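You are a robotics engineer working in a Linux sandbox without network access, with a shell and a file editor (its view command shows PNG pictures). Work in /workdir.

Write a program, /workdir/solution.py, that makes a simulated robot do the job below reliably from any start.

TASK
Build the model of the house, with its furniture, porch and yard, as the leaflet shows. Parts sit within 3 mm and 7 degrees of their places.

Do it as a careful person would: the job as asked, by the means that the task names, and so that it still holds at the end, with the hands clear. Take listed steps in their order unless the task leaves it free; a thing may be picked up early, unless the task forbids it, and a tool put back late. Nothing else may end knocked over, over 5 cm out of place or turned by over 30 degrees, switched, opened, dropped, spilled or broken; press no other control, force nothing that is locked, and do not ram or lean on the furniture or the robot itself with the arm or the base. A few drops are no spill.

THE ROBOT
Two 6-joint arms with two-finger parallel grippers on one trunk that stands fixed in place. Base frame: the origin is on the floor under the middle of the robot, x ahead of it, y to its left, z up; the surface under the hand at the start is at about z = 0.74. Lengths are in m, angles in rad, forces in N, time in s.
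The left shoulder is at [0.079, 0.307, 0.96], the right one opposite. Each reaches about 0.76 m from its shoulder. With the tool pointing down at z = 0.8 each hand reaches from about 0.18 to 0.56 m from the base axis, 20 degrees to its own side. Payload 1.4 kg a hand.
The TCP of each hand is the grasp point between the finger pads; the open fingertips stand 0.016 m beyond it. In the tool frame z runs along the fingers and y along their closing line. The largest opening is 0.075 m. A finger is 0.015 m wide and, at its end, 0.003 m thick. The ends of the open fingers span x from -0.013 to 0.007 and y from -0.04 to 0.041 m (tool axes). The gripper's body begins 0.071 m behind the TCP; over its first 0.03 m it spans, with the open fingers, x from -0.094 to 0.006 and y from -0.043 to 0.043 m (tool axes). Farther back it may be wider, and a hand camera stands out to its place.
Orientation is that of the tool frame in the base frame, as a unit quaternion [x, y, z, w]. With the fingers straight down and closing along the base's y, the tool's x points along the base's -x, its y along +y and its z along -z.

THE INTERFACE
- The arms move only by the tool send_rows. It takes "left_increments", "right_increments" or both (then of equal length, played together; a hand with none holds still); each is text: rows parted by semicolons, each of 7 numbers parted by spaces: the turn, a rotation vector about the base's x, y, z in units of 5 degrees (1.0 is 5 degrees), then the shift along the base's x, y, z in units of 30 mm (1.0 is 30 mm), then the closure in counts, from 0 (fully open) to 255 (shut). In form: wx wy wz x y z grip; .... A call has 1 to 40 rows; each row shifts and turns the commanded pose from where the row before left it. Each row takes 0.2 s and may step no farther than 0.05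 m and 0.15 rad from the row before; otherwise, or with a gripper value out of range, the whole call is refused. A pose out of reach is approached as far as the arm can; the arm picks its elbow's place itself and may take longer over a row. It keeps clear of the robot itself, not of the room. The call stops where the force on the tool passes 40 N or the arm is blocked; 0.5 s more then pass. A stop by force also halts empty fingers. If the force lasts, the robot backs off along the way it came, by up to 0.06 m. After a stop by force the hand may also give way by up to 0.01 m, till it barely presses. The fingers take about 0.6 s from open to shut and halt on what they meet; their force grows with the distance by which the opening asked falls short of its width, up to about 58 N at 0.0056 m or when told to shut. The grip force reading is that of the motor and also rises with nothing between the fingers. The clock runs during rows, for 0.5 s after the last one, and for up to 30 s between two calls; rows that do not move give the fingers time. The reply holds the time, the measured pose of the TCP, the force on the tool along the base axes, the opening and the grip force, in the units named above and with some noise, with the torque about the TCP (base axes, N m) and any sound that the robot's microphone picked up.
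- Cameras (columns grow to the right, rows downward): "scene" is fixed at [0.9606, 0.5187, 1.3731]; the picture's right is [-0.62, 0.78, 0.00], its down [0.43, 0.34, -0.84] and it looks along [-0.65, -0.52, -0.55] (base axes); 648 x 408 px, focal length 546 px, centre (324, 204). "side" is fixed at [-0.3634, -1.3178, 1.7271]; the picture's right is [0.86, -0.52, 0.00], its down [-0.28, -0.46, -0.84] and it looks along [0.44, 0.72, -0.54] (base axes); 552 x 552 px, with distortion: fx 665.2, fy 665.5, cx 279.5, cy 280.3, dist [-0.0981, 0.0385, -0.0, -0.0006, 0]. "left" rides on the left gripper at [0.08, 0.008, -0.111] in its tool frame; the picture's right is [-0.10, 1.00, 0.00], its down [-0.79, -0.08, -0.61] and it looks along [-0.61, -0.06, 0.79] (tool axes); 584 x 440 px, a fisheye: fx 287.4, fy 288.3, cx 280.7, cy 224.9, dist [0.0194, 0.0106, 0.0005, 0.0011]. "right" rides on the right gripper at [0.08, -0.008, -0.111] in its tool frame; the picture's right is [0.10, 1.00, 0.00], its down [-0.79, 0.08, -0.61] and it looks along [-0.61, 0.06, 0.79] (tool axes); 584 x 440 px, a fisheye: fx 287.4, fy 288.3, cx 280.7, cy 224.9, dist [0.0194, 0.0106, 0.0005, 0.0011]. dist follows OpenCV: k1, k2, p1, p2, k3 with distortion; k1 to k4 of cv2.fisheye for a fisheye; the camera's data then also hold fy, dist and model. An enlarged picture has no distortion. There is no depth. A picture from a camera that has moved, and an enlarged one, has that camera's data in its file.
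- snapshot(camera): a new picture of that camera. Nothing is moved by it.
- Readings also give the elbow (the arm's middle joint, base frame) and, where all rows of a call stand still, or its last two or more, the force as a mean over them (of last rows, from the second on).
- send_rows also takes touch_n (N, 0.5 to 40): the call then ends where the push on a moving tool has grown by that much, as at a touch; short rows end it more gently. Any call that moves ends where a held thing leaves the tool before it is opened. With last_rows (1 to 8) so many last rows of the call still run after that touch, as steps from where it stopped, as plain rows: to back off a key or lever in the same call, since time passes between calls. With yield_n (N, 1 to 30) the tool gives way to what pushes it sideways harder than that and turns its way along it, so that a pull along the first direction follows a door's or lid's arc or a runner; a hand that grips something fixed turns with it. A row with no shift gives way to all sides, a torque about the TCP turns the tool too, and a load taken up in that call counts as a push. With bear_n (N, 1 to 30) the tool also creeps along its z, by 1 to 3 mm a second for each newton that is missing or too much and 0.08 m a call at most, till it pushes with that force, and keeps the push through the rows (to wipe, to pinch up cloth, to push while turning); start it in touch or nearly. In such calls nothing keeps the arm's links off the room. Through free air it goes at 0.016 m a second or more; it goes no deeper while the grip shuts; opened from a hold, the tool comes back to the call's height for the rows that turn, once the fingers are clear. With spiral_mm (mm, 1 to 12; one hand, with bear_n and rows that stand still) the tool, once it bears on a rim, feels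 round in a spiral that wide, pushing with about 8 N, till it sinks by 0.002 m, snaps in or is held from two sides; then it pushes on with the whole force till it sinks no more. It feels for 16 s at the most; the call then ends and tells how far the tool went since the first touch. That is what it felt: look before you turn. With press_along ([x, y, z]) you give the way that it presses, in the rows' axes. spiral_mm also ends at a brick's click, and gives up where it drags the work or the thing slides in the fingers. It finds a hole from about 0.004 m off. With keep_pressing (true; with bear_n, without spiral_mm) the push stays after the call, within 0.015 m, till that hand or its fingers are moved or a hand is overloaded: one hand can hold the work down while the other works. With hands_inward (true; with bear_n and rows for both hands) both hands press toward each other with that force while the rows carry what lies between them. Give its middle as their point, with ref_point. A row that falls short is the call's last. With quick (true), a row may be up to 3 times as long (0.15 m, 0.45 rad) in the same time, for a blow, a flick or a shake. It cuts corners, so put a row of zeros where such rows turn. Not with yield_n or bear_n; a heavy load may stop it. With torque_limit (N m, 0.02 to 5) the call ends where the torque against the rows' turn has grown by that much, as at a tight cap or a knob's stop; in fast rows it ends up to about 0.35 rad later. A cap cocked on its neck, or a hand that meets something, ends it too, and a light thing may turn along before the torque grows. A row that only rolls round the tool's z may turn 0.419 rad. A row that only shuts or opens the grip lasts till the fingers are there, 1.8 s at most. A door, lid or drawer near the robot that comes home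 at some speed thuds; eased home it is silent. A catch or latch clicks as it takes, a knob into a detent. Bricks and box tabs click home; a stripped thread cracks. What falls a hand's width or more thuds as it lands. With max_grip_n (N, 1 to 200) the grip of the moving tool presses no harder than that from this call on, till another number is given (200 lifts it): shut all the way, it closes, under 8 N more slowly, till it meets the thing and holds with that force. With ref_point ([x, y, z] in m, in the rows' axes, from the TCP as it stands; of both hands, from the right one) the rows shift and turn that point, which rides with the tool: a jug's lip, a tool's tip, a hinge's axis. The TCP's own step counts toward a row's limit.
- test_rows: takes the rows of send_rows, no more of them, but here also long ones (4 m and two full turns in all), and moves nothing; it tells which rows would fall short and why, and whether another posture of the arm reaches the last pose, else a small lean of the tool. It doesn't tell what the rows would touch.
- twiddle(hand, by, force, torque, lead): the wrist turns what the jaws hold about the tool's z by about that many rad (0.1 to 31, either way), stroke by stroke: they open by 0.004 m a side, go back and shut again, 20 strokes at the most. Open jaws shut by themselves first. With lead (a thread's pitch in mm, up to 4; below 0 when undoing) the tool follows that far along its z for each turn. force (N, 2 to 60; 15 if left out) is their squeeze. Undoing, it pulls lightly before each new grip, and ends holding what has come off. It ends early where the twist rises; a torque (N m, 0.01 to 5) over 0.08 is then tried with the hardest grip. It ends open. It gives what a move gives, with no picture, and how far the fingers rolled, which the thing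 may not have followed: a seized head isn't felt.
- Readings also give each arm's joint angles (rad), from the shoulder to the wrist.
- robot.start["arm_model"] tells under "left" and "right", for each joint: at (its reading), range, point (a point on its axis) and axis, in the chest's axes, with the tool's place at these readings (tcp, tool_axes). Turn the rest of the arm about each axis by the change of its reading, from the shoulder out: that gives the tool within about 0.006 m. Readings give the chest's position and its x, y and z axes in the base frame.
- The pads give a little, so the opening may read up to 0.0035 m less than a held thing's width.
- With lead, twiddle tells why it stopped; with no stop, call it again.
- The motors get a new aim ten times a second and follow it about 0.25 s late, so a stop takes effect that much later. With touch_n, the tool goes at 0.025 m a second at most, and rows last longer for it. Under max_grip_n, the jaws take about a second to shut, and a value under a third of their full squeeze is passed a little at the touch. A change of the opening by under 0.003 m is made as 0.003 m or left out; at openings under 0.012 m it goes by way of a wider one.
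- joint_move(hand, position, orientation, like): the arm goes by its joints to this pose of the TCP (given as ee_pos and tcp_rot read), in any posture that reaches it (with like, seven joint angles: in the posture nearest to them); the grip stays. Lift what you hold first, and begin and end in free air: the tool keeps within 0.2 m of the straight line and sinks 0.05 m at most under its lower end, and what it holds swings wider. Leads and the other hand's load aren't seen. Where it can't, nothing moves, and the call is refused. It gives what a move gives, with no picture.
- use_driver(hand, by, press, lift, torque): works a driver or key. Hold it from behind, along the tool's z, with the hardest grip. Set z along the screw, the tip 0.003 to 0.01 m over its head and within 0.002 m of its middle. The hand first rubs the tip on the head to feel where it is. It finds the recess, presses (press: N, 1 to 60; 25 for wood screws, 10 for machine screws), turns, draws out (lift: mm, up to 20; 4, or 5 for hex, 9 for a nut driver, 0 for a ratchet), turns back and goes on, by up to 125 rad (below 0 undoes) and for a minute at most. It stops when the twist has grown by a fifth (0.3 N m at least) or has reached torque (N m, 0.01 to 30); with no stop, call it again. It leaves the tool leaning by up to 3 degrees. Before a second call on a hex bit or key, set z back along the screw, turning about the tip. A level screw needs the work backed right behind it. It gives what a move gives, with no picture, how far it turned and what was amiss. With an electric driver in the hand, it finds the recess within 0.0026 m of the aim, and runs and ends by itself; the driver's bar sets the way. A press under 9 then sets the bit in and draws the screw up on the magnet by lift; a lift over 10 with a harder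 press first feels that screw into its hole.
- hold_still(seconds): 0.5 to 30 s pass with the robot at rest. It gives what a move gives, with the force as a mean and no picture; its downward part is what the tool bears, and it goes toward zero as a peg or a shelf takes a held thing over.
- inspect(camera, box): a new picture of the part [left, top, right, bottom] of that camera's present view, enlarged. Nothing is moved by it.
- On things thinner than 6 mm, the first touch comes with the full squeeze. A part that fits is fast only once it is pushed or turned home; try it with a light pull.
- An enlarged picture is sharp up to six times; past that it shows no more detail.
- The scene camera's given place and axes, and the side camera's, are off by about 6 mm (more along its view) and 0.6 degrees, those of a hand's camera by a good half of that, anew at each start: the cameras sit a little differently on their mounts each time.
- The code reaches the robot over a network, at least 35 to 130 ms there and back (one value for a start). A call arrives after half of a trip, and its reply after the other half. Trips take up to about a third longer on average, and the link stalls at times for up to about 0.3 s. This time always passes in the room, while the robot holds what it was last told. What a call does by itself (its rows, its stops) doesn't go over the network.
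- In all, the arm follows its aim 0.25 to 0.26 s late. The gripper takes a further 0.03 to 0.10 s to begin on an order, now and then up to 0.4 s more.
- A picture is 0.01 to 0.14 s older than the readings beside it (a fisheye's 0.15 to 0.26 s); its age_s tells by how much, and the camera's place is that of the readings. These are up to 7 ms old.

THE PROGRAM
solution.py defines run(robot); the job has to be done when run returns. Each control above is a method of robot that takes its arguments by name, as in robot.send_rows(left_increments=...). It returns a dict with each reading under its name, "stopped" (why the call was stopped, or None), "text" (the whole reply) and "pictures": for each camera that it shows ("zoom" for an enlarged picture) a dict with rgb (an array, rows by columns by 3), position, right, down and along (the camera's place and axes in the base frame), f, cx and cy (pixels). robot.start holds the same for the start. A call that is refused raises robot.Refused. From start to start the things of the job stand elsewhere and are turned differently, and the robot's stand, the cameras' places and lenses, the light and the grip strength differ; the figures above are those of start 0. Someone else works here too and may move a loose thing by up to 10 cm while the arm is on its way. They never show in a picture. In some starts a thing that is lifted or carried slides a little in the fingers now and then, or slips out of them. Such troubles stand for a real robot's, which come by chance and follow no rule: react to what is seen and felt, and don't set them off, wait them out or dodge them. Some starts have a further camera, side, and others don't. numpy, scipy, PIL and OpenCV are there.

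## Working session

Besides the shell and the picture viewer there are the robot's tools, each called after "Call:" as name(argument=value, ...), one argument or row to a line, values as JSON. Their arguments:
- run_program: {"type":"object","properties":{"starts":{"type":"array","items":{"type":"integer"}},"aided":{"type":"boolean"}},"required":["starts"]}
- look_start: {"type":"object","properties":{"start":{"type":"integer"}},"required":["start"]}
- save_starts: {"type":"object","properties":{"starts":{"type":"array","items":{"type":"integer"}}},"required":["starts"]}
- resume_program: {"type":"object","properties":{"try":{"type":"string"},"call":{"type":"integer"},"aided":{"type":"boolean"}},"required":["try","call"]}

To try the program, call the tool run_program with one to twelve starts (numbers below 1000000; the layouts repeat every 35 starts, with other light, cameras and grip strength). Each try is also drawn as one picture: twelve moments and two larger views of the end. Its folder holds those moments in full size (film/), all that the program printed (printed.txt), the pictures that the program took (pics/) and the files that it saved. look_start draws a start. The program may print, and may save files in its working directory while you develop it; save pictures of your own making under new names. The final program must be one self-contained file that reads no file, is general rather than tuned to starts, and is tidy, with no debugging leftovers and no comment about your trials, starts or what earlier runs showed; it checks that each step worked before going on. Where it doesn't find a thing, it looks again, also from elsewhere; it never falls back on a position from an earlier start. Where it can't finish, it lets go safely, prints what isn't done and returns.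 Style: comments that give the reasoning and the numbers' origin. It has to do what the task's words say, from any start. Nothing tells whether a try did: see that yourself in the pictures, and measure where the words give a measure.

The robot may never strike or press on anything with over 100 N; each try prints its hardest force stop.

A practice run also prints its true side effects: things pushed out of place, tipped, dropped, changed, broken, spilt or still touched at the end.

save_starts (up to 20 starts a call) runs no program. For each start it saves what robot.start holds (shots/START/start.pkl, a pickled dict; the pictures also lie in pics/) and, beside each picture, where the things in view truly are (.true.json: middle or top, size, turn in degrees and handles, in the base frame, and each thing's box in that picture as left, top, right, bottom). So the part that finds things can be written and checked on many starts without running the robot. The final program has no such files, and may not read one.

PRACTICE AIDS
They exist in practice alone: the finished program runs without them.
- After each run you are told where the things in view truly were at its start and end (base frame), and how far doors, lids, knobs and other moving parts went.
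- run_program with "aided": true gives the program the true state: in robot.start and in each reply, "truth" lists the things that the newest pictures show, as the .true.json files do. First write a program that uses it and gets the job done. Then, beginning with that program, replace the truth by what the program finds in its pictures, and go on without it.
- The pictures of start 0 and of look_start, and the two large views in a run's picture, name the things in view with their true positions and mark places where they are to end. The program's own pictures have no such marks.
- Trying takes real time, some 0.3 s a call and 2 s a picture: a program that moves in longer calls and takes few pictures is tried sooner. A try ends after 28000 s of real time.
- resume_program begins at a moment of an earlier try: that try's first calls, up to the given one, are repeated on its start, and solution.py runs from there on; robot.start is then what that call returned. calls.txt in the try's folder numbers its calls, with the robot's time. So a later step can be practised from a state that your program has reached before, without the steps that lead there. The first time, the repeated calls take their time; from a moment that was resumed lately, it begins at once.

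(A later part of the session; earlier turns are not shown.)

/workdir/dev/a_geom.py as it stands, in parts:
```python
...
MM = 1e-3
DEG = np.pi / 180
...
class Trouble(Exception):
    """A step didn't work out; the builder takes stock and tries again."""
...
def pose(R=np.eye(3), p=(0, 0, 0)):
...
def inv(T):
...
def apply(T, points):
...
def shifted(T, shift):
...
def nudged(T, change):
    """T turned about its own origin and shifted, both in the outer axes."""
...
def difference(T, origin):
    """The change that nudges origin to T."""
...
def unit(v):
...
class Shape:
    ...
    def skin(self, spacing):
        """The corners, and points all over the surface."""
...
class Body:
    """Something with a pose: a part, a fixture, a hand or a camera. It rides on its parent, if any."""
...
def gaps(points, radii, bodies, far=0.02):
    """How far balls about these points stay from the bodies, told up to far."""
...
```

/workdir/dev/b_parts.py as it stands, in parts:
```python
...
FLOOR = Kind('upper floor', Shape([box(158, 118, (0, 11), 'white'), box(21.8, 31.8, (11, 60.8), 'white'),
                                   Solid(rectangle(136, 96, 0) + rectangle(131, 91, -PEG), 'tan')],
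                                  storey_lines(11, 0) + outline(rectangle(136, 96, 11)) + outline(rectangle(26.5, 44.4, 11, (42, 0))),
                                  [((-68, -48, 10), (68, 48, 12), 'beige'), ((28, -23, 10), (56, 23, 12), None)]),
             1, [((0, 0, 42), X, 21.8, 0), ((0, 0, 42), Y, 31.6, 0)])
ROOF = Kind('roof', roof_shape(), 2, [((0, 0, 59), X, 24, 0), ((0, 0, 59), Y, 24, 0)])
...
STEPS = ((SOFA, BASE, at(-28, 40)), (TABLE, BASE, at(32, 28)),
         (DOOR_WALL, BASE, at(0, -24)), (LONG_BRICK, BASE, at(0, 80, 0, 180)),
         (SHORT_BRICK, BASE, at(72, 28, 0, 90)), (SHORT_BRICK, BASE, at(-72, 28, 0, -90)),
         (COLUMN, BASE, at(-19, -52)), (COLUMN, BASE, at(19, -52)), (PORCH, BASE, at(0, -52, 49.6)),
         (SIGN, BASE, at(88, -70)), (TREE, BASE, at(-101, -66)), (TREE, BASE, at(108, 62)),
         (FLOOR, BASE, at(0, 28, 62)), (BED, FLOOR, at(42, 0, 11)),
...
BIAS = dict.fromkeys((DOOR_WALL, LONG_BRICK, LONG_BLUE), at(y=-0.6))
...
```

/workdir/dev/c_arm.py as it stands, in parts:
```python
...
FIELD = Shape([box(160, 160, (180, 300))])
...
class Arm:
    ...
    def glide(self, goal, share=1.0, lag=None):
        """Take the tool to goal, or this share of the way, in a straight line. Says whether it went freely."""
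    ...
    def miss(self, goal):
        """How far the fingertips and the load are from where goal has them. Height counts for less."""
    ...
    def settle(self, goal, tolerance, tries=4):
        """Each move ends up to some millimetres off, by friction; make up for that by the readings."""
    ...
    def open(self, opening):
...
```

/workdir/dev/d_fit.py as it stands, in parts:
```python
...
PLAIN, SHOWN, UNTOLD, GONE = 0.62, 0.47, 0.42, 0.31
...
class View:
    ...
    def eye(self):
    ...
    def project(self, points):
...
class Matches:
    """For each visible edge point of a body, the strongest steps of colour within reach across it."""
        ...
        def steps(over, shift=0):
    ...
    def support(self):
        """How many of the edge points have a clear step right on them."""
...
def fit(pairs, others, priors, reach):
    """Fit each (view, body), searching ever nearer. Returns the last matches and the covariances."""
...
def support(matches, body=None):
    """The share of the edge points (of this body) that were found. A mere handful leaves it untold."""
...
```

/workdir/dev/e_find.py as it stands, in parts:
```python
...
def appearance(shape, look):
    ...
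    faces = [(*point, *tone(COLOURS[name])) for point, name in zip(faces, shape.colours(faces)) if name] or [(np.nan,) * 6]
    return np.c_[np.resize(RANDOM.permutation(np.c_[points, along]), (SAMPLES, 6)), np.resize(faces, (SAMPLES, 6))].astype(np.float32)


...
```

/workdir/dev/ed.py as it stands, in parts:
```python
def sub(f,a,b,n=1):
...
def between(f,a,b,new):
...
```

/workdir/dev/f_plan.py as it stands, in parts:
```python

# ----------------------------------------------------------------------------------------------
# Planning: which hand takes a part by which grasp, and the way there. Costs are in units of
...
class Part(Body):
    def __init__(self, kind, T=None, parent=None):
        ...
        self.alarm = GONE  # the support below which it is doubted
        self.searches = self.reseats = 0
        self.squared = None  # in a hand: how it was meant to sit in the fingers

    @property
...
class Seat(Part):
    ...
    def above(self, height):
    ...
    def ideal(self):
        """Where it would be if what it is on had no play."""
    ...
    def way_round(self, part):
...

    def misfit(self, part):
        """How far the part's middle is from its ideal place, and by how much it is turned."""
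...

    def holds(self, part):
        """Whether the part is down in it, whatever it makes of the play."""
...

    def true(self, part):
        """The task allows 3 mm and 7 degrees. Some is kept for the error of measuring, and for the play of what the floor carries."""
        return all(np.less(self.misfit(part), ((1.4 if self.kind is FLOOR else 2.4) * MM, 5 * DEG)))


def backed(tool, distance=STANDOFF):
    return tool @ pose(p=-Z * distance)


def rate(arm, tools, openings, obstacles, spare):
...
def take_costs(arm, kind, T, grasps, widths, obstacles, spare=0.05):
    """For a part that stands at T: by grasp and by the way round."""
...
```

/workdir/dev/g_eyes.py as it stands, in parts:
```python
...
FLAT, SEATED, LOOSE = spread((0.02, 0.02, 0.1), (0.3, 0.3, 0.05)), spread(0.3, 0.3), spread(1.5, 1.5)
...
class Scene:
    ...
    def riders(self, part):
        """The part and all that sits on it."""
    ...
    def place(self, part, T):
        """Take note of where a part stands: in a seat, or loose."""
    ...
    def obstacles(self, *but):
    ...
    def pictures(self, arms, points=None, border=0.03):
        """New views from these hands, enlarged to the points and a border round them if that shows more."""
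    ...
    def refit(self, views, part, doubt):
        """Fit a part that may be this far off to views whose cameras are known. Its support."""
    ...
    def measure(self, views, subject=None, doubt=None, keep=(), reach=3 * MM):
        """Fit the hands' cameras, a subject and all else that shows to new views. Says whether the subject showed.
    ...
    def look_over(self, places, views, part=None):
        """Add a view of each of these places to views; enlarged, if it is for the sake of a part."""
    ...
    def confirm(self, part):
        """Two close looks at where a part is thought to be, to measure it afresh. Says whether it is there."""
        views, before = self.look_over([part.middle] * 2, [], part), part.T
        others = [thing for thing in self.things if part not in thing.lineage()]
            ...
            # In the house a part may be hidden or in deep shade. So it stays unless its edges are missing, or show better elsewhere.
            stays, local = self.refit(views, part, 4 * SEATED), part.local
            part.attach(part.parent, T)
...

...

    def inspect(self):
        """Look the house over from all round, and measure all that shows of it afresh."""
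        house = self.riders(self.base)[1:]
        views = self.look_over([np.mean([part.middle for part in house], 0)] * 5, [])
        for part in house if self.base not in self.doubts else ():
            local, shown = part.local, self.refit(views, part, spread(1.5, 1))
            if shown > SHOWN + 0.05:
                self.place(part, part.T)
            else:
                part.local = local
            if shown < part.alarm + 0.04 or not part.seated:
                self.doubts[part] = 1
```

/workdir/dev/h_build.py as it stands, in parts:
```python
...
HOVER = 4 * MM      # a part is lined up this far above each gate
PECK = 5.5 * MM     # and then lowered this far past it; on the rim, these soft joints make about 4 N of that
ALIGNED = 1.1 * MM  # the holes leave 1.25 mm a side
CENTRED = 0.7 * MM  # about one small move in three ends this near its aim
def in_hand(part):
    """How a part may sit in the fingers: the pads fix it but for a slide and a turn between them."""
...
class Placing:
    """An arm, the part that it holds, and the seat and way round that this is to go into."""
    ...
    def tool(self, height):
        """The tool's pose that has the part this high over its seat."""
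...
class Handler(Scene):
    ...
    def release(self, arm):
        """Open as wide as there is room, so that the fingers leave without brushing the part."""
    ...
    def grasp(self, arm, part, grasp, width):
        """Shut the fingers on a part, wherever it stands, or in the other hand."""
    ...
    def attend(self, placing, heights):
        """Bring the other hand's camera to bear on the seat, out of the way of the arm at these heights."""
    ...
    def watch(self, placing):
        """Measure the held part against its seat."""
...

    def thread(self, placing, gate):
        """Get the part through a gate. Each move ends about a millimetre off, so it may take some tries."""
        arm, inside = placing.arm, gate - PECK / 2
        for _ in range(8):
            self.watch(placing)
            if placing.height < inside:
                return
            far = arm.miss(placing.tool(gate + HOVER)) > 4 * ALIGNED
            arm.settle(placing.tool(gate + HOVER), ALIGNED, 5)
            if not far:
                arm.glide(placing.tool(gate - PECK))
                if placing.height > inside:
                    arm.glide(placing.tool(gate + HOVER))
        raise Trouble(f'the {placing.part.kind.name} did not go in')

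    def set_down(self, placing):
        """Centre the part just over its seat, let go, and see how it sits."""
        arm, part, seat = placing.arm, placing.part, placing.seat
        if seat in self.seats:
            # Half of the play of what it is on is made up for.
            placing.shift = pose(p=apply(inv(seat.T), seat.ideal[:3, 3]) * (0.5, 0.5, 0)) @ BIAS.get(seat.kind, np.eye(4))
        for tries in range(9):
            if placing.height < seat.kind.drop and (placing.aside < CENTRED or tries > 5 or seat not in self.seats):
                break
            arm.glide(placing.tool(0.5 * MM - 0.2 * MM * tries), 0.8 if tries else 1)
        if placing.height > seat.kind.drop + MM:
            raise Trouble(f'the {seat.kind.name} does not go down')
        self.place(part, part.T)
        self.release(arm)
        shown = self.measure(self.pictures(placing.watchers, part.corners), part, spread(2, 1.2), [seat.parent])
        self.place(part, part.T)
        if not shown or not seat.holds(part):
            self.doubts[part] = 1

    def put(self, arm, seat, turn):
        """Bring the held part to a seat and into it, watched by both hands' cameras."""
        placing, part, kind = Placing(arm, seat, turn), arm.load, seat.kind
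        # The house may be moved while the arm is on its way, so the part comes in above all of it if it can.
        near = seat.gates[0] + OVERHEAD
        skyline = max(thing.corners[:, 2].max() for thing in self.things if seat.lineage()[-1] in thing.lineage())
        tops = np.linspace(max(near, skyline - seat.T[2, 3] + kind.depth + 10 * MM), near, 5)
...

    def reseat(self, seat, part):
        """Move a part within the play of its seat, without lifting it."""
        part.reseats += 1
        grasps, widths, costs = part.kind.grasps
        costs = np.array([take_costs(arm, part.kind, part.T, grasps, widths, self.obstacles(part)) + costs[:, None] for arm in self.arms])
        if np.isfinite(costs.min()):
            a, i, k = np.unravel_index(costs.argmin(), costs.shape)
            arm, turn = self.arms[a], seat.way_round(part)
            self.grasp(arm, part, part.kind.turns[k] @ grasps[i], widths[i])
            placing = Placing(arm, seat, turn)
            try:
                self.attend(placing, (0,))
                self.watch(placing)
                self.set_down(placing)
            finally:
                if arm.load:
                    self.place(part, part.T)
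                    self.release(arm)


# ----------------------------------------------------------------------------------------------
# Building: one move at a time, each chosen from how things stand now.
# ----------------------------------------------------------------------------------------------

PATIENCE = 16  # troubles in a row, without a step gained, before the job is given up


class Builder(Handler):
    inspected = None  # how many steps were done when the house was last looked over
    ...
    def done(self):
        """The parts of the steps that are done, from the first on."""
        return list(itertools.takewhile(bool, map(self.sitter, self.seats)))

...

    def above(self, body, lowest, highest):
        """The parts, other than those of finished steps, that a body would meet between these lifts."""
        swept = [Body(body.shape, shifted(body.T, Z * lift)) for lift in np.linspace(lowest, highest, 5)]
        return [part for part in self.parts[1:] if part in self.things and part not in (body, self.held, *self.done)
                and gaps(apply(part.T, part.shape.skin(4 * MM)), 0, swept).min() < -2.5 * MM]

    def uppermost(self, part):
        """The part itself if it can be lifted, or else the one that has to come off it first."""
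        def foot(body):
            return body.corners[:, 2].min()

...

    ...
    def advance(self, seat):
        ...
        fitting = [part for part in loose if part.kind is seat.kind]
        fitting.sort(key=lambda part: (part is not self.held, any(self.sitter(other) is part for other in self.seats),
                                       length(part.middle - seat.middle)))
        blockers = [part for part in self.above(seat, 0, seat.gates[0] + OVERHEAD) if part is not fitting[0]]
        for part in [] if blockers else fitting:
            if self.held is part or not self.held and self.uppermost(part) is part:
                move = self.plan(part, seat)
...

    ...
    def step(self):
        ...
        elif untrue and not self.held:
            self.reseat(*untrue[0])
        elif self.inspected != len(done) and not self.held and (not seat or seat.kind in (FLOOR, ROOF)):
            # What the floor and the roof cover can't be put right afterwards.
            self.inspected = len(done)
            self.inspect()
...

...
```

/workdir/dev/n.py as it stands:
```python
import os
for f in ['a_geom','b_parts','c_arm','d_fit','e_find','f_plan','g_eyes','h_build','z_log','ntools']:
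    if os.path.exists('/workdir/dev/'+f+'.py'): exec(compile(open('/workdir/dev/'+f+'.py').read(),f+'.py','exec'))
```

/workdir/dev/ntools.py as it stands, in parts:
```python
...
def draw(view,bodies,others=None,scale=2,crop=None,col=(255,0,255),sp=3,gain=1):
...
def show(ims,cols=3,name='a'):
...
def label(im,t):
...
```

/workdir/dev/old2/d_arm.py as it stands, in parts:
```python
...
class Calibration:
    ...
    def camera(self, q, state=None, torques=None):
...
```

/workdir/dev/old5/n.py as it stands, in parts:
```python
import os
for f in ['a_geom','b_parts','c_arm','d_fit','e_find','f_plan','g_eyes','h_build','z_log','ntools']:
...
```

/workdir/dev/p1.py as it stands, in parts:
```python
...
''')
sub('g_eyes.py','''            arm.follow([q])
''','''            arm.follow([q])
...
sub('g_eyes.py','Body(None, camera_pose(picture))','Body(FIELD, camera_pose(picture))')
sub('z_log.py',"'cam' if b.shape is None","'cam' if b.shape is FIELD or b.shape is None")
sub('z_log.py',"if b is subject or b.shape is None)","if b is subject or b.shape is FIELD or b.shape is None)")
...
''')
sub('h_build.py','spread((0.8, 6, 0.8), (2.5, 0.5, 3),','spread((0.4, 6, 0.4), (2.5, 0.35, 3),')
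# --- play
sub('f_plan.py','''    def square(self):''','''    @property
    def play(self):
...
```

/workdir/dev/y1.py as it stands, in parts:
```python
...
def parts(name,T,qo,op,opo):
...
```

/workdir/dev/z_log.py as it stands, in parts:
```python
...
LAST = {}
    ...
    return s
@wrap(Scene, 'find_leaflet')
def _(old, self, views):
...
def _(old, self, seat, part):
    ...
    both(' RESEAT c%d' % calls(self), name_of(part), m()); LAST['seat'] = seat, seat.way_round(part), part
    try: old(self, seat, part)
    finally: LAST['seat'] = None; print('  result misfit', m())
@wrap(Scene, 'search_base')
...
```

```bash
cd /workdir/dev && cat > p2.py <<'E'
from ed import *
sub('e_find.py','np.c_[points, along]','np.c_[points, unit(along)]')
between('h_build.py','    def thread(self, placing, gate):','    def put(self, arm, seat, turn):','''    def thread(self, placing, gate):
        """Get the part through a gate. Each move ends about a millimetre off, so it may take some tries."""
        arm, inside = placing.arm, gate - PECK / 2
        for _ in range(8):
            self.watch(placing)
            if placing.height < inside:
                return
            far = arm.miss(placing.tool(gate + HOVER)) > 4 * ALIGNED
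            if placing.height > gate - CHAMFER:
                arm.settle(placing.tool(gate + HOVER), ALIGNED, 5)
                if far:
                    continue
            lag = arm.lag
            arm.glide(placing.tool(gate - PECK))
            if inside < placing.height < gate - CHAMFER:  # it is in, and friction has held the arm back
                arm.glide(placing.tool(gate - PECK))
            if placing.height > inside:
                arm.glide(placing.tool(gate + HOVER), lag=lag)
        raise Trouble(f'the {placing.part.kind.name} did not go in')

    def set_down(self, placing):
        """Centre the part just over its seat, let go, and see how it sits."""
        arm, part, seat = placing.arm, placing.part, placing.seat
        if seat in self.seats:
            # Half of the play of what it is on is made up for.
            placing.shift = pose(p=apply(inv(seat.T), seat.ideal[:3, 3]) * (0.5, 0.5, 0)) @ BIAS.get(seat.kind, np.eye(4))
        for tries in range(9):
            if placing.height < seat.kind.drop and (placing.aside < CENTRED or tries > 5 or seat not in self.seats):
                break
            if not arm.glide(placing.tool(0.5 * MM - 0.2 * MM * tries), 0.8 if tries else 1):
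                break
        if placing.height > seat.kind.drop + MM:
            raise Trouble(f'the {seat.kind.name} does not go down')
        self.place(part, seat.landing(part))
        self.release(arm)
        shown = self.measure(self.pictures(placing.watchers, part.corners), part, part.play, [seat.parent])
        self.place(part, part.T)
        if not shown or not seat.holds(part):
            self.doubts[part] = 1

''')
sub('h_build.py','''ALIGNED = 1.1''','''CHAMFER = 1 * MM    # a part that is farther than this past a gate isn't on its rim
ALIGNED = 1.1''')
sub('f_plan.py','''    def misfit(self, part):''','''    def landing(self, part):
        """Where a part comes to stand that is let go just above it."""
        turn = self.way_round(part)
        return self.T @ nudged(turn, difference(inv(self.T) @ part.T, turn) * (0, 0, 1, 1, 1, 0))

    def misfit(self, part):''')
between('f_plan.py','    def true(self, part):','def backed(','''    def true(self, part):
        """The task allows 3 mm and 7 degrees. Some is kept for the error of measuring, and for the play of what the floor carries."""
        return all(np.less(self.misfit(part), ((1.4 if self.kind is FLOOR else 2.4) * MM, 5 * DEG)))

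    def tolerates(self, part):
        return all(np.less(self.misfit(part), (2.9 * MM, 6.5 * DEG)))


''')
sub('f_plan.py','''        self.searches = self.reseats = 0
''','''        self.searches = self.reseats = 0
        self.buried = False  # it sits badly, and what covers it has to come off
''')
between('h_build.py','    def reseat(self, seat, part):','# ------','''    def reseat(self, seat, part):
        """Move a part within the play of its seat, without lifting it. Says whether a hand could get at it."""
        grasps, widths, costs = part.kind.grasps
        costs = np.array([take_costs(arm, part.kind, part.T, grasps, widths, self.obstacles(part)) + costs[:, None] for arm in self.arms])
        if np.isinf(costs.min()):
            return False
        a, i, k = np.unravel_index(costs.argmin(), costs.shape)
        arm, turn = self.arms[a], seat.way_round(part)
        self.grasp(arm, part, part.kind.turns[k] @ grasps[i], widths[i])
        placing = Placing(arm, seat, turn)
        try:
            self.attend(placing, (0,))
            self.watch(placing)
            self.set_down(placing)
        finally:
            if arm.load:
                self.place(part, part.T)
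                self.release(arm)
        return True

    def put_right(self, seat, part):
        """Look closely at a part that seems to sit badly, and move it if it does."""
        if self.confirm(part) and seat.holds(part) and not seat.true(part):
            part.reseats += 1
            part.buried = not self.reseat(seat, part) and not seat.tolerates(part)


''')
sub('h_build.py','''        return list(itertools.takewhile(bool, map(self.sitter, self.seats)))''','''        return list(itertools.takewhile(lambda part: part and not part.buried, map(self.sitter, self.seats)))''')
between('h_build.py','    def above(self, body','    def uppermost(','''    def above(self, body, lowest, highest):
        """The parts, other than those of finished steps, that a body would meet between these lifts."""
        def depth(one, other):
            return -gaps(apply(one.T, one.shape.skin(4 * MM)), 0, [other]).min()

        swept, but = [Body(body.shape, shifted(body.T, Z * lift)) for lift in np.linspace(lowest, highest, 5)], (body, self.held, *self.done)
        return [part for part in self.parts[1:] if part in self.things and part not in but
                and any(max(depth(part, other), depth(other, part)) > 2.2 * MM for other in swept)]

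''')
sub('h_build.py','''        for part in [] if blockers else fitting:
''','''        if fitting[0].buried and not blockers and not self.held:
            fitting[0].buried = False
            return None
        for part in [] if blockers or fitting[0].buried else fitting:
''')
sub('h_build.py','''        fitting.sort(key=lambda part: (part is not self.held, any(''','''        fitting.sort(key=lambda part: (not part.buried, part is not self.held, any(''')
sub('h_build.py','self.reseat(*untrue[0])','self.put_right(*untrue[0])')
sub('h_build.py','''        elif self.inspected != len(done) and not self.held and (not seat or seat.kind in (FLOOR, ROOF)):
            # What the floor and the roof cover can't be put right afterwards.
''','''        elif self.inspected != len(done) and not self.held and len(done) in INSPECTIONS:
''')
sub('h_build.py','''PATIENCE = 16  # troubles in a row, without a step gained, before the job is given up
''','''PATIENCE = 16  # troubles in a row, without a step gained, before the job is given up
# The house is looked over before and after the walls are covered, and at the end: after so many steps.
INSPECTIONS = {number + after for number, (kind, _, _) in enumerate(STEPS) if kind in (FLOOR, ROOF) for after in (0, 1)} | {len(STEPS)}
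''')
between('g_eyes.py','    def inspect(self):',None,'''    def inspect(self):
        """Look the house over from all round. What doesn't show where it should, or shows better elsewhere, is doubted."""
        house = self.riders(self.base)[1:]
        views = self.look_over([np.mean([part.middle for part in house], 0)] * 5, [])
        for part in house if self.base not in self.doubts else ():
            local, best = part.local, self.refit(views, part, part.play)
            part.local = local
            plain = support(fit([(view, part) for view in views], self.things, {part: (local, SEATED)}, 1.2 * MM)[0])
            if plain < SHOWN:
                part.local = local
            if plain < part.alarm + 0.04 or best > max(plain + 0.07, SHOWN):
                self.doubts[part] = 1
''')
sub('g_eyes.py','''        """Two close looks at where a part is thought to be, to measure it afresh. Says whether it is there."""
        views, before = self.look_over([part.middle] * 2, [], part), part.T''','''        """Some close looks at where a part is thought to be, to measure it afresh. Says whether it is there."""
        views, before = self.look_over([part.middle] * (3 if part.seated else 2), [], part), part.T''')
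sub('g_eyes.py','stays, local = self.refit(views, part, 4 * SEATED), part.local','stays, local = self.refit(views, part, part.play), part.local')
sub('z_log.py',"""    try: old(self, seat, part)
    finally: LAST['seat'] = None; print('  result misfit', m())""","""    try: return old(self, seat, part)
    finally: LAST['seat'] = None; print('  result misfit', m())""")
sub('z_log.py',"""@wrap(Scene, 'find_leaflet')""","""@wrap(Scene, 'locate')
def _(old, self, view, bodies, prior, reach):
    LAST['best'] = []; log = []; inner = globals()['best_fit']
    def spy(pairs, others, body, cov): log.append(support(LAST['m'])); log.append(nudged(prior[0], LAST['d'][body])); return inner(pairs, others, body, cov)
    globals()['best_fit'] = spy
    try: old(self, view, bodies, prior, reach)
    finally: globals()['best_fit'] = inner
    if log and LAST['best'][0] > log[0] + .04: print('   locate %.2f -> %.2f' % (log[0], LAST['best'][0]), d6(difference(view.camera.local, log[1])))
@wrap(Scene, 'find_leaflet')""")
E
python3 p2.py && ./mk && cat t2.py w7.py
```

```text
exec(open('n.py').read())
# draw the views of some measurements with the things as then believed
F=glob.glob('/workdir/runs/%s*'%sys.argv[1])[0]; ims=[]; sc_=float(os.environ.get('S',.7))
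for n in sys.argv[2:]:
    sc,a=load(F,'m%03d'%int(n))
    if os.environ.get('FIT'): sc.measure(*a)
    for v in a[0]: ims.append(label(draw(v,[] if os.environ.get('RAW') else sc.things[1:],sc.things,scale=sc_,sp=7),n))
show(ims,int(os.environ.get('C',3)))
exec(open('sf.py').read()); quiet()
F=glob.glob('/workdir/runs/'+sys.argv[1]+'*')[0]; ims=[]
for n in map(int,sys.argv[2:]):
    sc,a=load(F,'m%03d'%n); part=a[1]; v=a[0][0]; L=part.local
    p=v.project(part.corners); c=(p.min(0)+p.max(0))/2; h=(p.max(0)-p.min(0)).max()/2+10; s=520/(2*h); crop=[c[0]-h/2.2,c[1]-h,c[0]+h/2.2,c[1]+h]
    ims.append(draw(v,[part],sc.things,scale=s,crop=crop,gain=1.5,sp=5))
    sc.measure(*a); SHORT(n,d6(difference(part.local,L)),[(round(m.support()),m.count) for m in LAST['m'] if m.body is part],LAST['best'][-1])
    ims.append(draw(v,[part],sc.things,scale=s,crop=crop,gain=1.5,sp=5))
show(ims,6)
```

```bash
cd /workdir/dev && cat > a2.py <<'E'
exec(open('n.py').read())
F=glob.glob('/workdir/runs/%s*'%sys.argv[1])[0]
for n in sys.argv[2:]:
    sc,a=load(F,'m%03d'%int(n)); a=list(a)
    for v in a[0]: v.camera.shape=FIELD
    if a[1] and a[1].parent and a[1].parent in [x.hand for x in sc.arms]: a[2]=in_hand(a[1])
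    LAST['n']=int(n)-1; sc.measure(*a)
E
export OMP_NUM_THREADS=1; python3 a2.py 024_start0 94 95 96 97 98 99 100 101 | cut -c1-200; ./lg 024_start0 0 2000 " m(9[4-9]|10[01]) "; python3 a2.py 024_start9 162 164 167| cut -c1-200;  ./lg 024_start9 0 2000 " m16[247] "
```

```text
   locate 0.19 -> 0.69 [ 0.71  0.72 -0.67 -1.8  -1.84 -2.29]
  m94 c0 p[-1, -1] ok 1.5s lawn_base 0.72/756 porch_roo 0.73/249 | cam[-0.03 -0.05 -0.08 -0.13  0.48 -0.04] cam[ 0.66  0.43  0.02 -0.48 -1.22 -0.8 ] porch_roo[-0.08 -1.02  0.13 -0.63  0.13 -0.47]
   locate 0.22 -> 0.70 [ 0.41  0.12 -1.09 -8.29 -1.38 -2.76]
  m95 c0 p[-1, -1] ok 1.2s lawn_base 0.73/597 porch_roo 0.73/244 | cam[-0.01 -0.07 -0.02  0.43  0.56 -0.03] cam[ 0.33  0.31  0.01 -1.06 -1.33 -0.22] porch_roo[ 0.06 -0.55  0.23 -0.12  0.05 -0.07]
   locate 0.28 -> 0.70 [ 0.1   0.1  -0.25 -5.91  0.72 -1.68]
  m96 c0 p[-1, -1] ok 1.1s lawn_base 0.72/571 porch_roo 0.73/403 | cam[-0.02 -0.08  0.03  0.49  0.18 -0.62] cam[ 0.14  0.38  0.05 -0.56 -0.34 -0.46] porch_roo[-0.11 -0.13  0.02  0.43  0.08 -0.53]
   locate 0.38 -> 0.70 [ 0.05  0.05 -0.41 -6.77  0.88 -1.18]
  m97 c0 p[-1, -1] ok 1.2s lawn_base 0.73/592 porch_roo 0.75/240 | cam[-0.04 -0.16  0.18  1.15  0.18 -0.7 ] cam[ 0.13  0.45  0.07 -0.73 -0.23 -0.8 ] porch_roo[ 0.01 -0.49  0.17 -0.06  0.05  0.01]
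   locate 0.31 -> 0.68 [ 0.03  0.06 -0.36 -6.59  0.97 -1.18]
  m98 c0 p[-1, -1] ok 1.2s lawn_base 0.72/546 porch_roo 0.72/408 | cam[-0.06 -0.09  0.01  0.36  0.06 -0.01] cam[ 0.17  0.37  0.13 -0.8  -0.   -0.76] porch_roo[0.04 2.11 0.08 5.89 0.08 1.39]
   locate 0.36 -> 0.67 [ 0.05  0.1  -0.48 -6.73  0.95 -1.27]
  m99 c0 p[-1, -1] ok 1.1s lawn_base 0.72/530 porch_roo 0.73/414 | cam[-0.14 -0.12  0.11  0.8   0.07  0.18] cam[ 0.13  0.41  0.08 -0.95 -0.24 -0.7 ] porch_roo[-0.02  2.26 -0.04  5.74  0.09  1.05]
   locate 0.37 -> 0.68 [ 0.05  0.07 -0.36 -6.52  0.98 -1.33]
  m100 c0 p[-1, -1] ok 1.1s lawn_base 0.72/535 porch_roo 0.74/411 | cam[-0.15 -0.09  0.07  0.97  0.26  0.15] cam[ 0.12  0.39  0.15 -0.92 -0.09 -0.74] porch_roo[ 0.03  3.7  -0.03  6.45  0.07  1.51]
   locate 0.41 -> 0.73 [ 0.13  0.15 -0.29 -5.74  0.93 -2.32]
  m101 c0 p[-1, -1] ok 1.4s lawn_base 0.71/544 porch_roo 0.74/412 | cam[-0.06 -0.09  0.16  1.23  0.45 -0.09] cam[ 0.11  0.37  0.14 -1.04 -0.17 -0.54] porch_roo[-0.03  4.18 -0.03  6.38  0.08  1.7 ]
  m94 c447 p[147, 148] ok 1.7s lawn_base 0.55/799 porch_roo 0.59/292 | cam[0 -0.1 -0.3 -1.4 0.1 0.1] cam[0.4 0.3 -0.1 1.6 0 -0.7] porch_roo[0 -0.5 -0.1 -0.7 0.1 -0.2]
  m95 c451 p[149, 150] ok 1.6s lawn_base 0.56/663 porch_roo 0.61/289 | cam[0 0.1 -0.2 -0.4 0.9 0.5] cam[0.3 -0.1 0 -0.3 -1.3 0.3] porch_roo[-0.4 -0.5 -0.6 -0.4 0.1 0.3]
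  m96 c455 p[151, 152] ok 0.7s lawn_base 0.55/622 porch_roo 0.63/468 | cam[0.1 0.1 -0.2 -0.7 0.5 -0.2] cam[0.1 0 0 0.4 -0.3 0.2] porch_roo[-0.1 0.5 -0.1 0.4 0.1 -0.4]
  m97 c460 p[153, 154] ok 1.3s lawn_base 0.52/719 column 0.35/147 porch_roo 0.55/242 | cam[0.1 -0.1 0 -0.4 -0.1 -0.9] cam[0 0 -0.1 0.3 -0.1 0 ] porch_roo[-0.1 -2.6 0.5 -5.9 0 -1.5]
  m98 c466 p[155, 156] ok 1.2s lawn_base 0.53/611 column 0.32/126 porch_roo 0.52/425 | cam[0.1 -0.1 -0.2 -1.1 0 -0.1] cam[0.1 0 0 0.4 -0.2 0.1] porch_roo[-0.3 -0.1 0.5 0.2 0.2 0.4]
  m99 c470 p[157, 158] ok 1.4s lawn_base 0.52/599 column 0.32/117 porch_roo 0.57/451 | cam[0 -0.1 -0.1 -0.8 -0.1 0.2] cam[0.1 0.1 -0.1 0.3 -0.2 -0.1] porch_roo[0.1 -1.5 -0.2 -0.7 0.1 -0.4]
  m100 c476 p[159, 160] ok 1.4s lawn_base 0.53/598 column 0.30/117 long_blue 0.28/91 porch_roo 0.58/457 | cam[0 -0.1 -0.2 -0.7 0.2 0.2] cam[0.1 0 0 0.3 -0.2 -0.1] porch_roo[0.1 -0.5 -0.2 0 0.2 -0.1] D
  m101 c482 p[161, 162] ok 0.8s lawn_base 0.53/606 porch_roo 0.57/461 | cam[0.1 -0.1 -0.2 -0.5 0.4 -0.1] cam[0.1 0.1 0 0.2 -0.2 -0.1] porch_roo[0 -0.6 -0.2 0 0.2 0 ]
  m162 c0 p[-1, -1] ok 0.8s lawn_base 0.56/18 short_blu 0.70/453 | cam[-0.01  0.    0.06 -0.05 -0.61  0.1 ] cam[ 0.03 -0.05 -0.06  0.27  0.84 -0.31] short_blu[ 0.15  0.13  0.02  0.61 -0.19 -0.3 ]
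  m164 c0 p[-1, -1] ok 0.9s lawn_base 0.61/23 short_blu 0.68/462 | cam[ 0.01  0.01  0.03 -0.02  0.01  0.14] cam[-0.02 -0.07 -0.11  0.22  0.03 -0.2 ] short_blu[-1.58 -0.3  -0.64 -0.87  1.82 -0.31]
  m167 c0 p[-1, -1] ok 0.9s lawn_base 0.64/38 short_blu 0.69/275 | cam[-0.01  0.02  0.    0.04  0.17 -0.21] cam[-0.09  0.06 -0.11  0.21 -0.16 -0.87] short_blu[ 0.28  2.16 -0.31 -2.78  0.78 -0.33]
  m162 c809 p[269, 270] ok 0.8s lawn_base 0.57/21 short_blu 0.70/525 | cam[0 0 0.1 0 -0.5 0.1] cam[0 0 -0.1 0.3 0.7 -0.3] short_blu[-1.9 -0.1 -0.6 0.2 2 -0.4]
  m164 c818 p[273, 274] ok 0.7s lawn_base 0.61/28 short_blu 0.68/516 | cam[0 0 0 0 0 0.1] cam[0 -0.1 -0.1 0.2 0.1 -0.2] short_blu[-1.8 -0.5 -1.2 -1 2 -0.2]
  m167 c834 p[279, 280] ok 1.5s lawn_base 0.65/48 short_blu 0.70/340 | cam[0 0 0 0 0.1 -0.2] cam[0 0.1 -0.1 0.2 -0.1 -0.8] short_blu[0.3 2.2 -0.3 -2.8 0.8 -0.2]
```

```bash
cd /workdir/dev && cat > a3.py <<'E'
exec(open('n.py').read())
F=glob.glob('/workdir/runs/%s*'%sys.argv[1])[0]; ims=[]
for n in sys.argv[2:]:
    sc,a=load(F,'m%03d'%int(n)); a=list(a); part=a[1]
    for v in a[0]: v.camera.shape=FIELD
    if a[1] and a[1].parent and a[1].parent in [x.hand for x in sc.arms]: a[2]=in_hand(a[1])
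    L=part.local; LAST['n']=int(n)-1; sc.measure(*a); L2=part.local
    for v in a[0]:
      for part.local in (L,L2):
        p=v.project(part.corners); c=(p.min(0)+p.max(0))/2; h=(p.max(0)-p.min(0)).max()/2+10; s=400/(2*h); crop=[c[0]-h,c[1]-h,c[0]+h,c[1]+h]
        m=Matches(v,part,sc.things,1.2*MM)
        ims.append(label(draw(v,[part],sc.things,scale=s,crop=crop,gain=1.5,sp=5),'%s %d/%d'%(n,m.support(),m.count)))
show(ims,4)
E
export OMP_NUM_THREADS=1; python3 a3.py 024_start9 164 167; ./lg 024_start9 805 840
```

```text
  m164 c0 p[-1, -1] ok 0.9s lawn_base 0.61/23 short_blu 0.68/459 | cam[ 0.01  0.01  0.03 -0.02  0.01  0.13] cam[-0.02 -0.07 -0.11  0.22  0.03 -0.2 ] short_blu[-1.58 -0.28 -0.72 -0.86  1.84 -0.3 ]
  m167 c0 p[-1, -1] ok 0.9s lawn_base 0.64/38 short_blu 0.67/286 | cam[-0.01  0.02  0.    0.04  0.17 -0.21] cam[-0.09  0.06 -0.11  0.21 -0.16 -0.87] short_blu[ 0.28  2.16 -0.31 -2.77  0.78 -0.33]
  m162 c809 p[269, 270] ok 0.8s lawn_base 0.57/21 short_blu 0.70/525 | cam[0 0 0.1 0 -0.5 0.1] cam[0 0 -0.1 0.3 0.7 -0.3] short_blu[-1.9 -0.1 -0.6 0.2 2 -0.4]
     rel [1.3 -0.2 1.6 -0.4 2.4 81.7]
   fix c810 2 [0.2 0.1 0.4 -0.6 -0.8 -1.8] lead [3 0 -3 -1 14 11] F [-1 -1 -1]
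   way_in [0.2 0 0 ]
   glide c811 12 [0.2 -0.2 -0.1 0.2 -0.5 0.6] lead [5 4 0 -5 15 10] F [0 0 0]
  m163 c813 p[271, 272] ok 0.7s lawn_base 0.61/28 short_blu 0.68/490 | cam[0 0 0 -0.1 -0.2 0.1] cam[0 0 -0.1 0.5 0.5 -0.5] short_blu[0.2 0.4 0.4 0.6 -0.3 -0.1]
     rel [-0.8 0.2 -2.3 0.5 -2.4 65.8]
   fix c814 1 [-0.3 0.1 -0.5 -0.2 1.3 0.2] lead [0 -9 4 -8 4 0] F [0 0 0]
   fix c815 1 [-0.2 0.2 -0.2 -0.3 0.4 0 ] lead [-2 -12 8 -13 2 0] F [1 0 0]
   glide c816 10 [-0.1 -0.3 -0.2 -0.1 -0.1 -0.7] lead [-4 1 1 -4 -4 -3] F [-1 0 0]
  m164 c818 p[273, 274] ok 0.7s lawn_base 0.61/28 short_blu 0.68/516 | cam[0 0 0 0 0 0.1] cam[0 -0.1 -0.1 0.2 0.1 -0.2] short_blu[-1.8 -0.5 -1.2 -1 2 -0.2]
     rel [0.5 -0.8 2.2 1.2 1.8 56.6]
   way_in [0.2 0 0 ]
   glide c819 14 [0.1 0.2 0.4 -0.4 -1.5 0.4] lead [2 3 0 -7 12 10] F [-1 0 0]
   fix c820 2 [0 0 -0.1 -0.3 -1 -1.4] lead [3 3 -8 0 10 8] F [-1 0 -1]
   glide c821 14 [0.1 -0.3 -0.1 0.8 0.5 1.4] lead [2 4 -4 2 9 7] F [0 1 1]
   glide c822 17 [-0.1 0.3 -0.1 0.1 -0.2 -1.4] lead [3 -3 0 -2 9 3] F [0 0 0]
  m165 c824 p[275, 276] ok 0.7s lawn_base 0.65/50 short_blu 0.70/351 | cam[0 0 0 -0.1 -0.3 0.1] cam[0.1 0.1 0 0.2 0.5 -0.4] short_blu[-0.1 0.4 0.4 0.9 0.1 0.2]
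     rel [-0.4 0.8 -2.3 -0.4 -1.5 8.7]
   fix c825 3 [0 0.2 -0.5 -0.6 1.5 1.5] lead [-1 -11 6 -13 2 -3] F [1 1 -2]
   fix c826 2 [0 -0.2 0.2 0.3 -0.1 0.3] lead [1 -8 1 -3 5 4] F [-2 1 -2]
   glide c827 10 [0 -0.2 0 0.8 -0.2 0.7] lead [1 2 1 0 10 10] F [0 -1 1]
  m166 c829 p[277, 278] ok 0.8s lawn_base 0.66/51 short_blu 0.70/336 | cam[0 0 0 -0.2 -0.1 0.1] cam[0.1 0 -0.1 0.2 0.3 -0.3] short_blu[-0.5 -0.1 -0.1 -0.1 0 0 ]
     rel [0.1 -0.3 0.6 0.4 -0.3 2.1]
   fix c830 2 [0 0.2 -0.1 0.1 -0.3 0 ] lead [2 0 -1 3 12 8] F [-1 -1 0]
   glide c832 45 [-0.2 -0.1 -0.3 -0.9 -1.1 0 ] lead [0 -8 -4 4 7 5] F [0 0 -1]
  m167 c834 p[279, 280] ok 1.5s lawn_base 0.65/48 short_blu 0.70/340 | cam[0 0 0 0 0.1 -0.2] cam[0 0.1 -0.1 0.2 -0.1 -0.8] short_blu[0.3 2.2 -0.3 -2.8 0.8 -0.2]
     rel [2.3 -0.1 -0.4 0.3 2.5 0.3]
  result [2.3 -0.1 -0.4 0.3 2.5 0.3] misfit 1.7 2.3
STEP c834 t1205
 TAKE c834 left short_blu (487.5 215.2 761.3 yaw -1.1 lean 0.1) width 6.0 lean 30 [0 0 46]
   travel left 1 2.8s [0 -0.7 -0.2 0.6 -0.8 2.2]
  m168 c836 p[281] ok 0.2s lawn_base 0.51/39 short_blu 0.68/143 | cam[0 0.1 -0.1 -0.4 -0.4 -0.2] short_blu[0 0.1 -0.5 -0.6 -0.4 0.5]
   glide c837 39 [0.4 0.2 0.4 -0.9 2.3 -1.5] lead [1 5 -9 5 -6 -1] F [-2 0 0]
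   fix c838 3 [-0.2 0 0.1 1.6 0.3 0.6] lead [5 1 0 1 -1 -1] F [-1 0 0]
   fix c839 2 [0 0 0.2 0 1.2 -0.3] lead [4 -9 2 4 3 -2] F [1 0 0]
   fix c840 1 [0.1 0 0.2 0 1.1 -0.2] lead [4 -9 -2 7 0 -2] F [0 1 -1]
   shut 5.3 31.4 [0 0.1 -0.2 0.1 -0.7 0.4]
```

View /workdir/v/a.png

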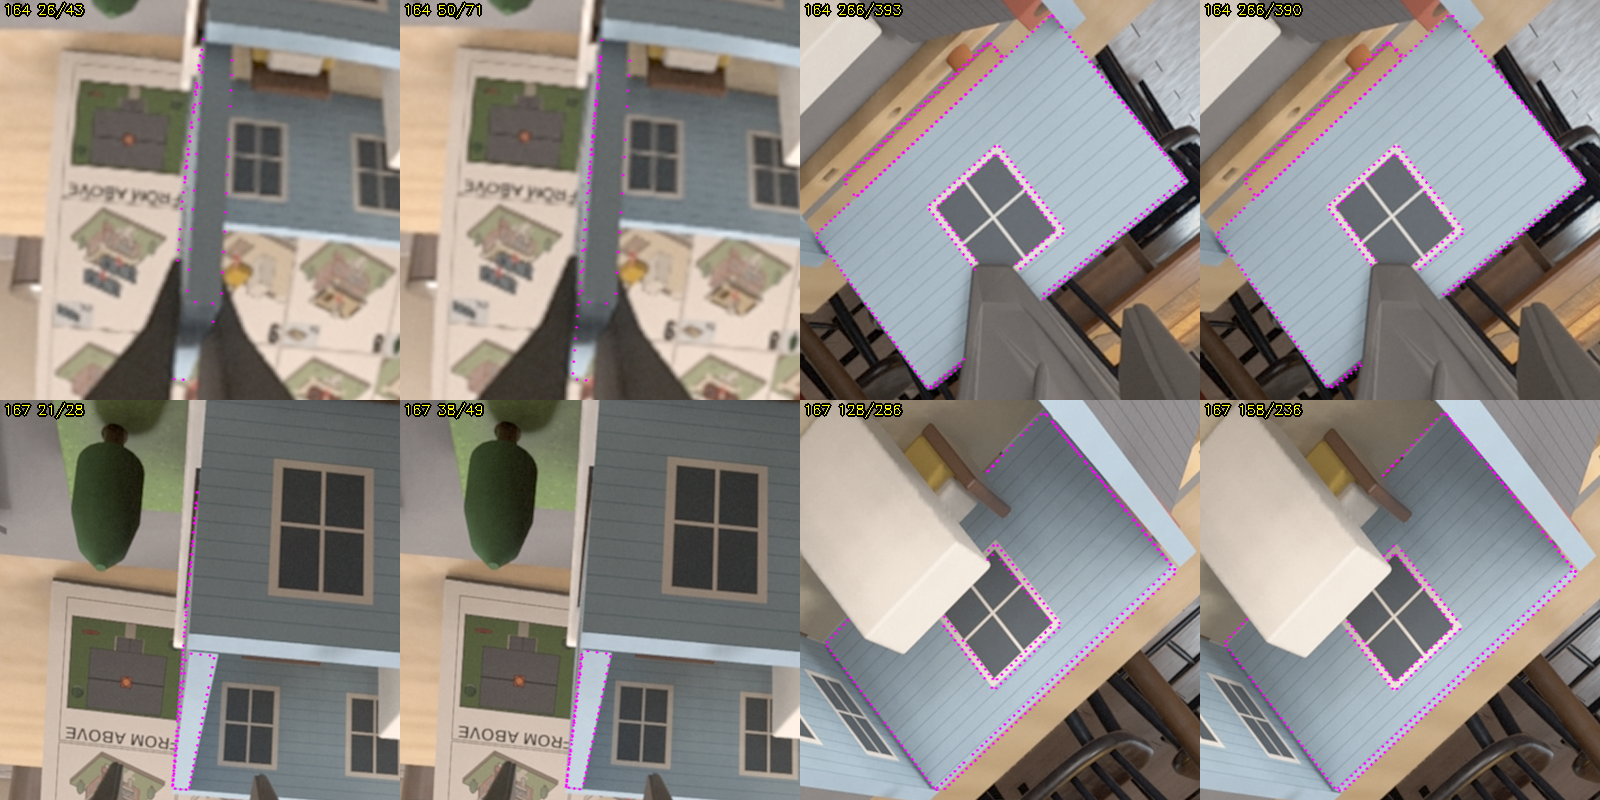

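```bash
cd /workdir/dev && cat > a4.py <<'E'
exec(open('n.py').read())
F=glob.glob('/workdir/runs/%s*'%sys.argv[1])[0]; ims=[]
for n in sys.argv[2:]:
    sc,a=load(F,'m%03d'%int(n)); a=list(a); part=a[1]
    for v in a[0]: v.camera.shape=FIELD
    if a[1] and a[1].parent and a[1].parent in [x.hand for x in sc.arms]: a[2]=in_hand(a[1])
    L=part.local; LAST['n']=int(n)-1; sc.measure(*a); L2=part.local
    v=a[0][0]
    for k,part.local in enumerate((L,L,L2)):
        p=v.project(part.corners); c=(p.min(0)+p.max(0))/2; h=(p.max(0)-p.min(0)).max()/2+10; s=900/(2*h); crop=[c[0]-h/3.5,c[1]-h,c[0]+h/3.5,c[1]+h]
        m=Matches(v,part,sc.things,1.2*MM)
        ims.append(label(draw(v,[part]*(k>0),sc.things,scale=s,crop=crop,gain=1.2,sp=5),'%s %d/%d'%(n,m.support(),m.count)))
show(ims,6)
E
export OMP_NUM_THREADS=1; python3 a4.py 024_start9 164 165
```

```text
  m164 c0 p[-1, -1] ok 0.9s lawn_base 0.61/23 short_blu 0.68/459 | cam[ 0.01  0.01  0.03 -0.02  0.01  0.13] cam[-0.02 -0.07 -0.11  0.22  0.03 -0.2 ] short_blu[-1.58 -0.28 -0.72 -0.86  1.84 -0.3 ]
  m165 c0 p[-1, -1] ok 0.9s lawn_base 0.65/40 short_blu 0.68/307 | cam[ 0.02 -0.02 -0.02 -0.08 -0.29  0.1 ] cam[ 0.03  0.05  0.02  0.12  0.42 -0.45] short_blu[-0.02  0.38  0.41  0.96  0.16  0.2 ]
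```

View /workdir/v/a.png

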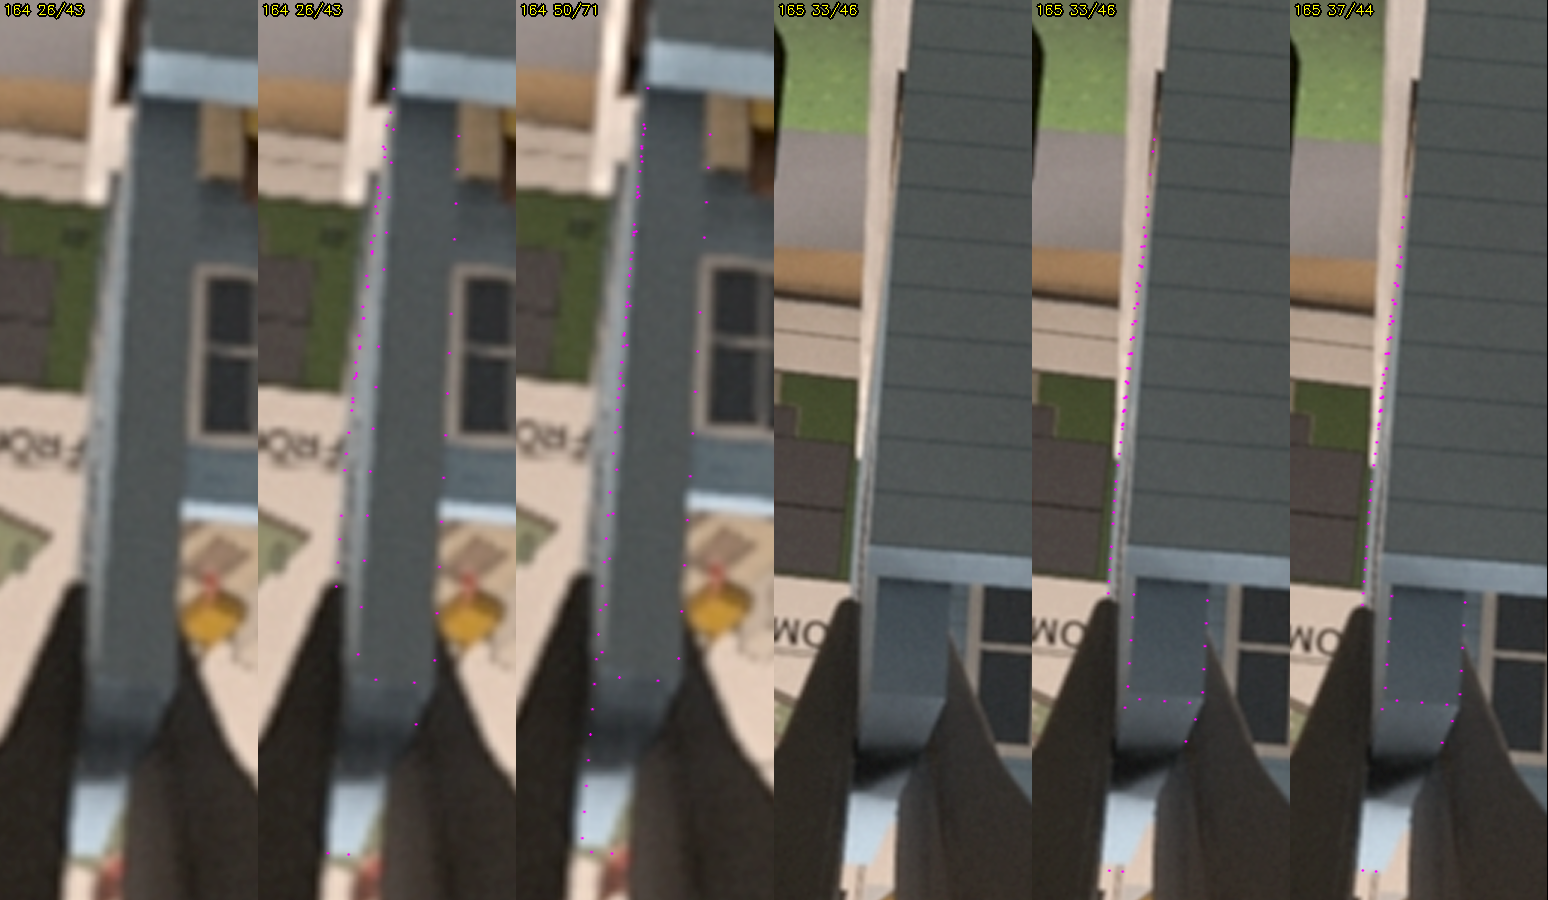

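```bash
cd /workdir/dev && cat > a5.py <<'E'
exec(open('n.py').read())
F=glob.glob('/workdir/runs/%s*'%sys.argv[1])[0]
n=sys.argv[2]
sc,a=load(F,'m%03d'%int(n)); a=list(a); part=a[1]
for v in a[0]: v.camera.shape=FIELD
a[2]=in_hand(part); L=part.local
f0=fit
def fit(pairs,others,priors,reach):
    s=part.local; m,c=f0(pairs,others,priors,reach)
    if part in priors: SHORT('%.1f'%(reach/MM),d6(difference(s,L)),'->',d6(difference(part.local,L)),'%.3f'%support(m,part),[(round(x.support()),x.count) for x in m if x.body is part])
    return m,c
sc.measure(*a)
E
export OMP_NUM_THREADS=1; python3 a5.py 024_start9 164
```

```text
1.2 [0. 0. 0. 0. 0. 0.] -> [-1.42 -0.27 -1.54 -0.89  1.89 -0.2 ] 0.673 [(41, np.int64(52)), (263, np.int64(392))]
2.5 [0. 0. 0. 0. 0. 0.] -> [-1.58 -0.4  -0.95 -0.93  1.92 -0.18] 0.672 [(49, np.int64(71)), (268, np.int64(394))]
2.5 [-1.21  0.1   0.37 -0.08  1.08 -0.07] -> [-1.52 -0.42 -1.38 -0.99  1.96 -0.16] 0.666 [(48, np.int64(71)), (264, np.int64(391))]
2.5 [-0.97  1.23  0.08 -0.46  1.01 -1.18] -> [-1.53 -0.4  -1.29 -0.97  1.95 -0.17] 0.668 [(48, np.int64(71)), (267, np.int64(393))]
2.5 [-0.94 -1.51  0.29 -2.02  1.19  0.67] -> [-0.14  0.02 -0.09 -0.31  0.23 -0.05] 0.672 [(17, np.int64(26)), (270, np.int64(395))]
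2.5 [-0.58 -2.17 -0.44 -0.84  0.5   0.18] -> [-0.13  0.04 -0.1  -0.3   0.21 -0.05] 0.670 [(18, np.int64(26)), (270, np.int64(396))]
2.5 [-0.96 -0.82  0.15 -1.15  1.05 -1.39] -> [-0.05  0.03 -0.2  -0.31  0.19 -0.04] 0.678 [(17, np.int64(25)), (272, np.int64(394))]
1.5 [-0.05  0.03 -0.2  -0.31  0.19 -0.04] -> [-1.58 -0.28 -0.72 -0.86  1.84 -0.3 ] 0.676 [(50, np.int64(70)), (265, np.int64(389))]
  m1 c0 p[-1, -1] ok 1.0s lawn_base 0.61/23 short_blu 0.68/459 | cam[ 0.01  0.01  0.03 -0.02  0.01  0.13] cam[-0.02 -0.07 -0.11  0.22  0.03 -0.2 ] short_blu[-1.58 -0.28 -0.72 -0.86  1.84 -0.3 ]
```

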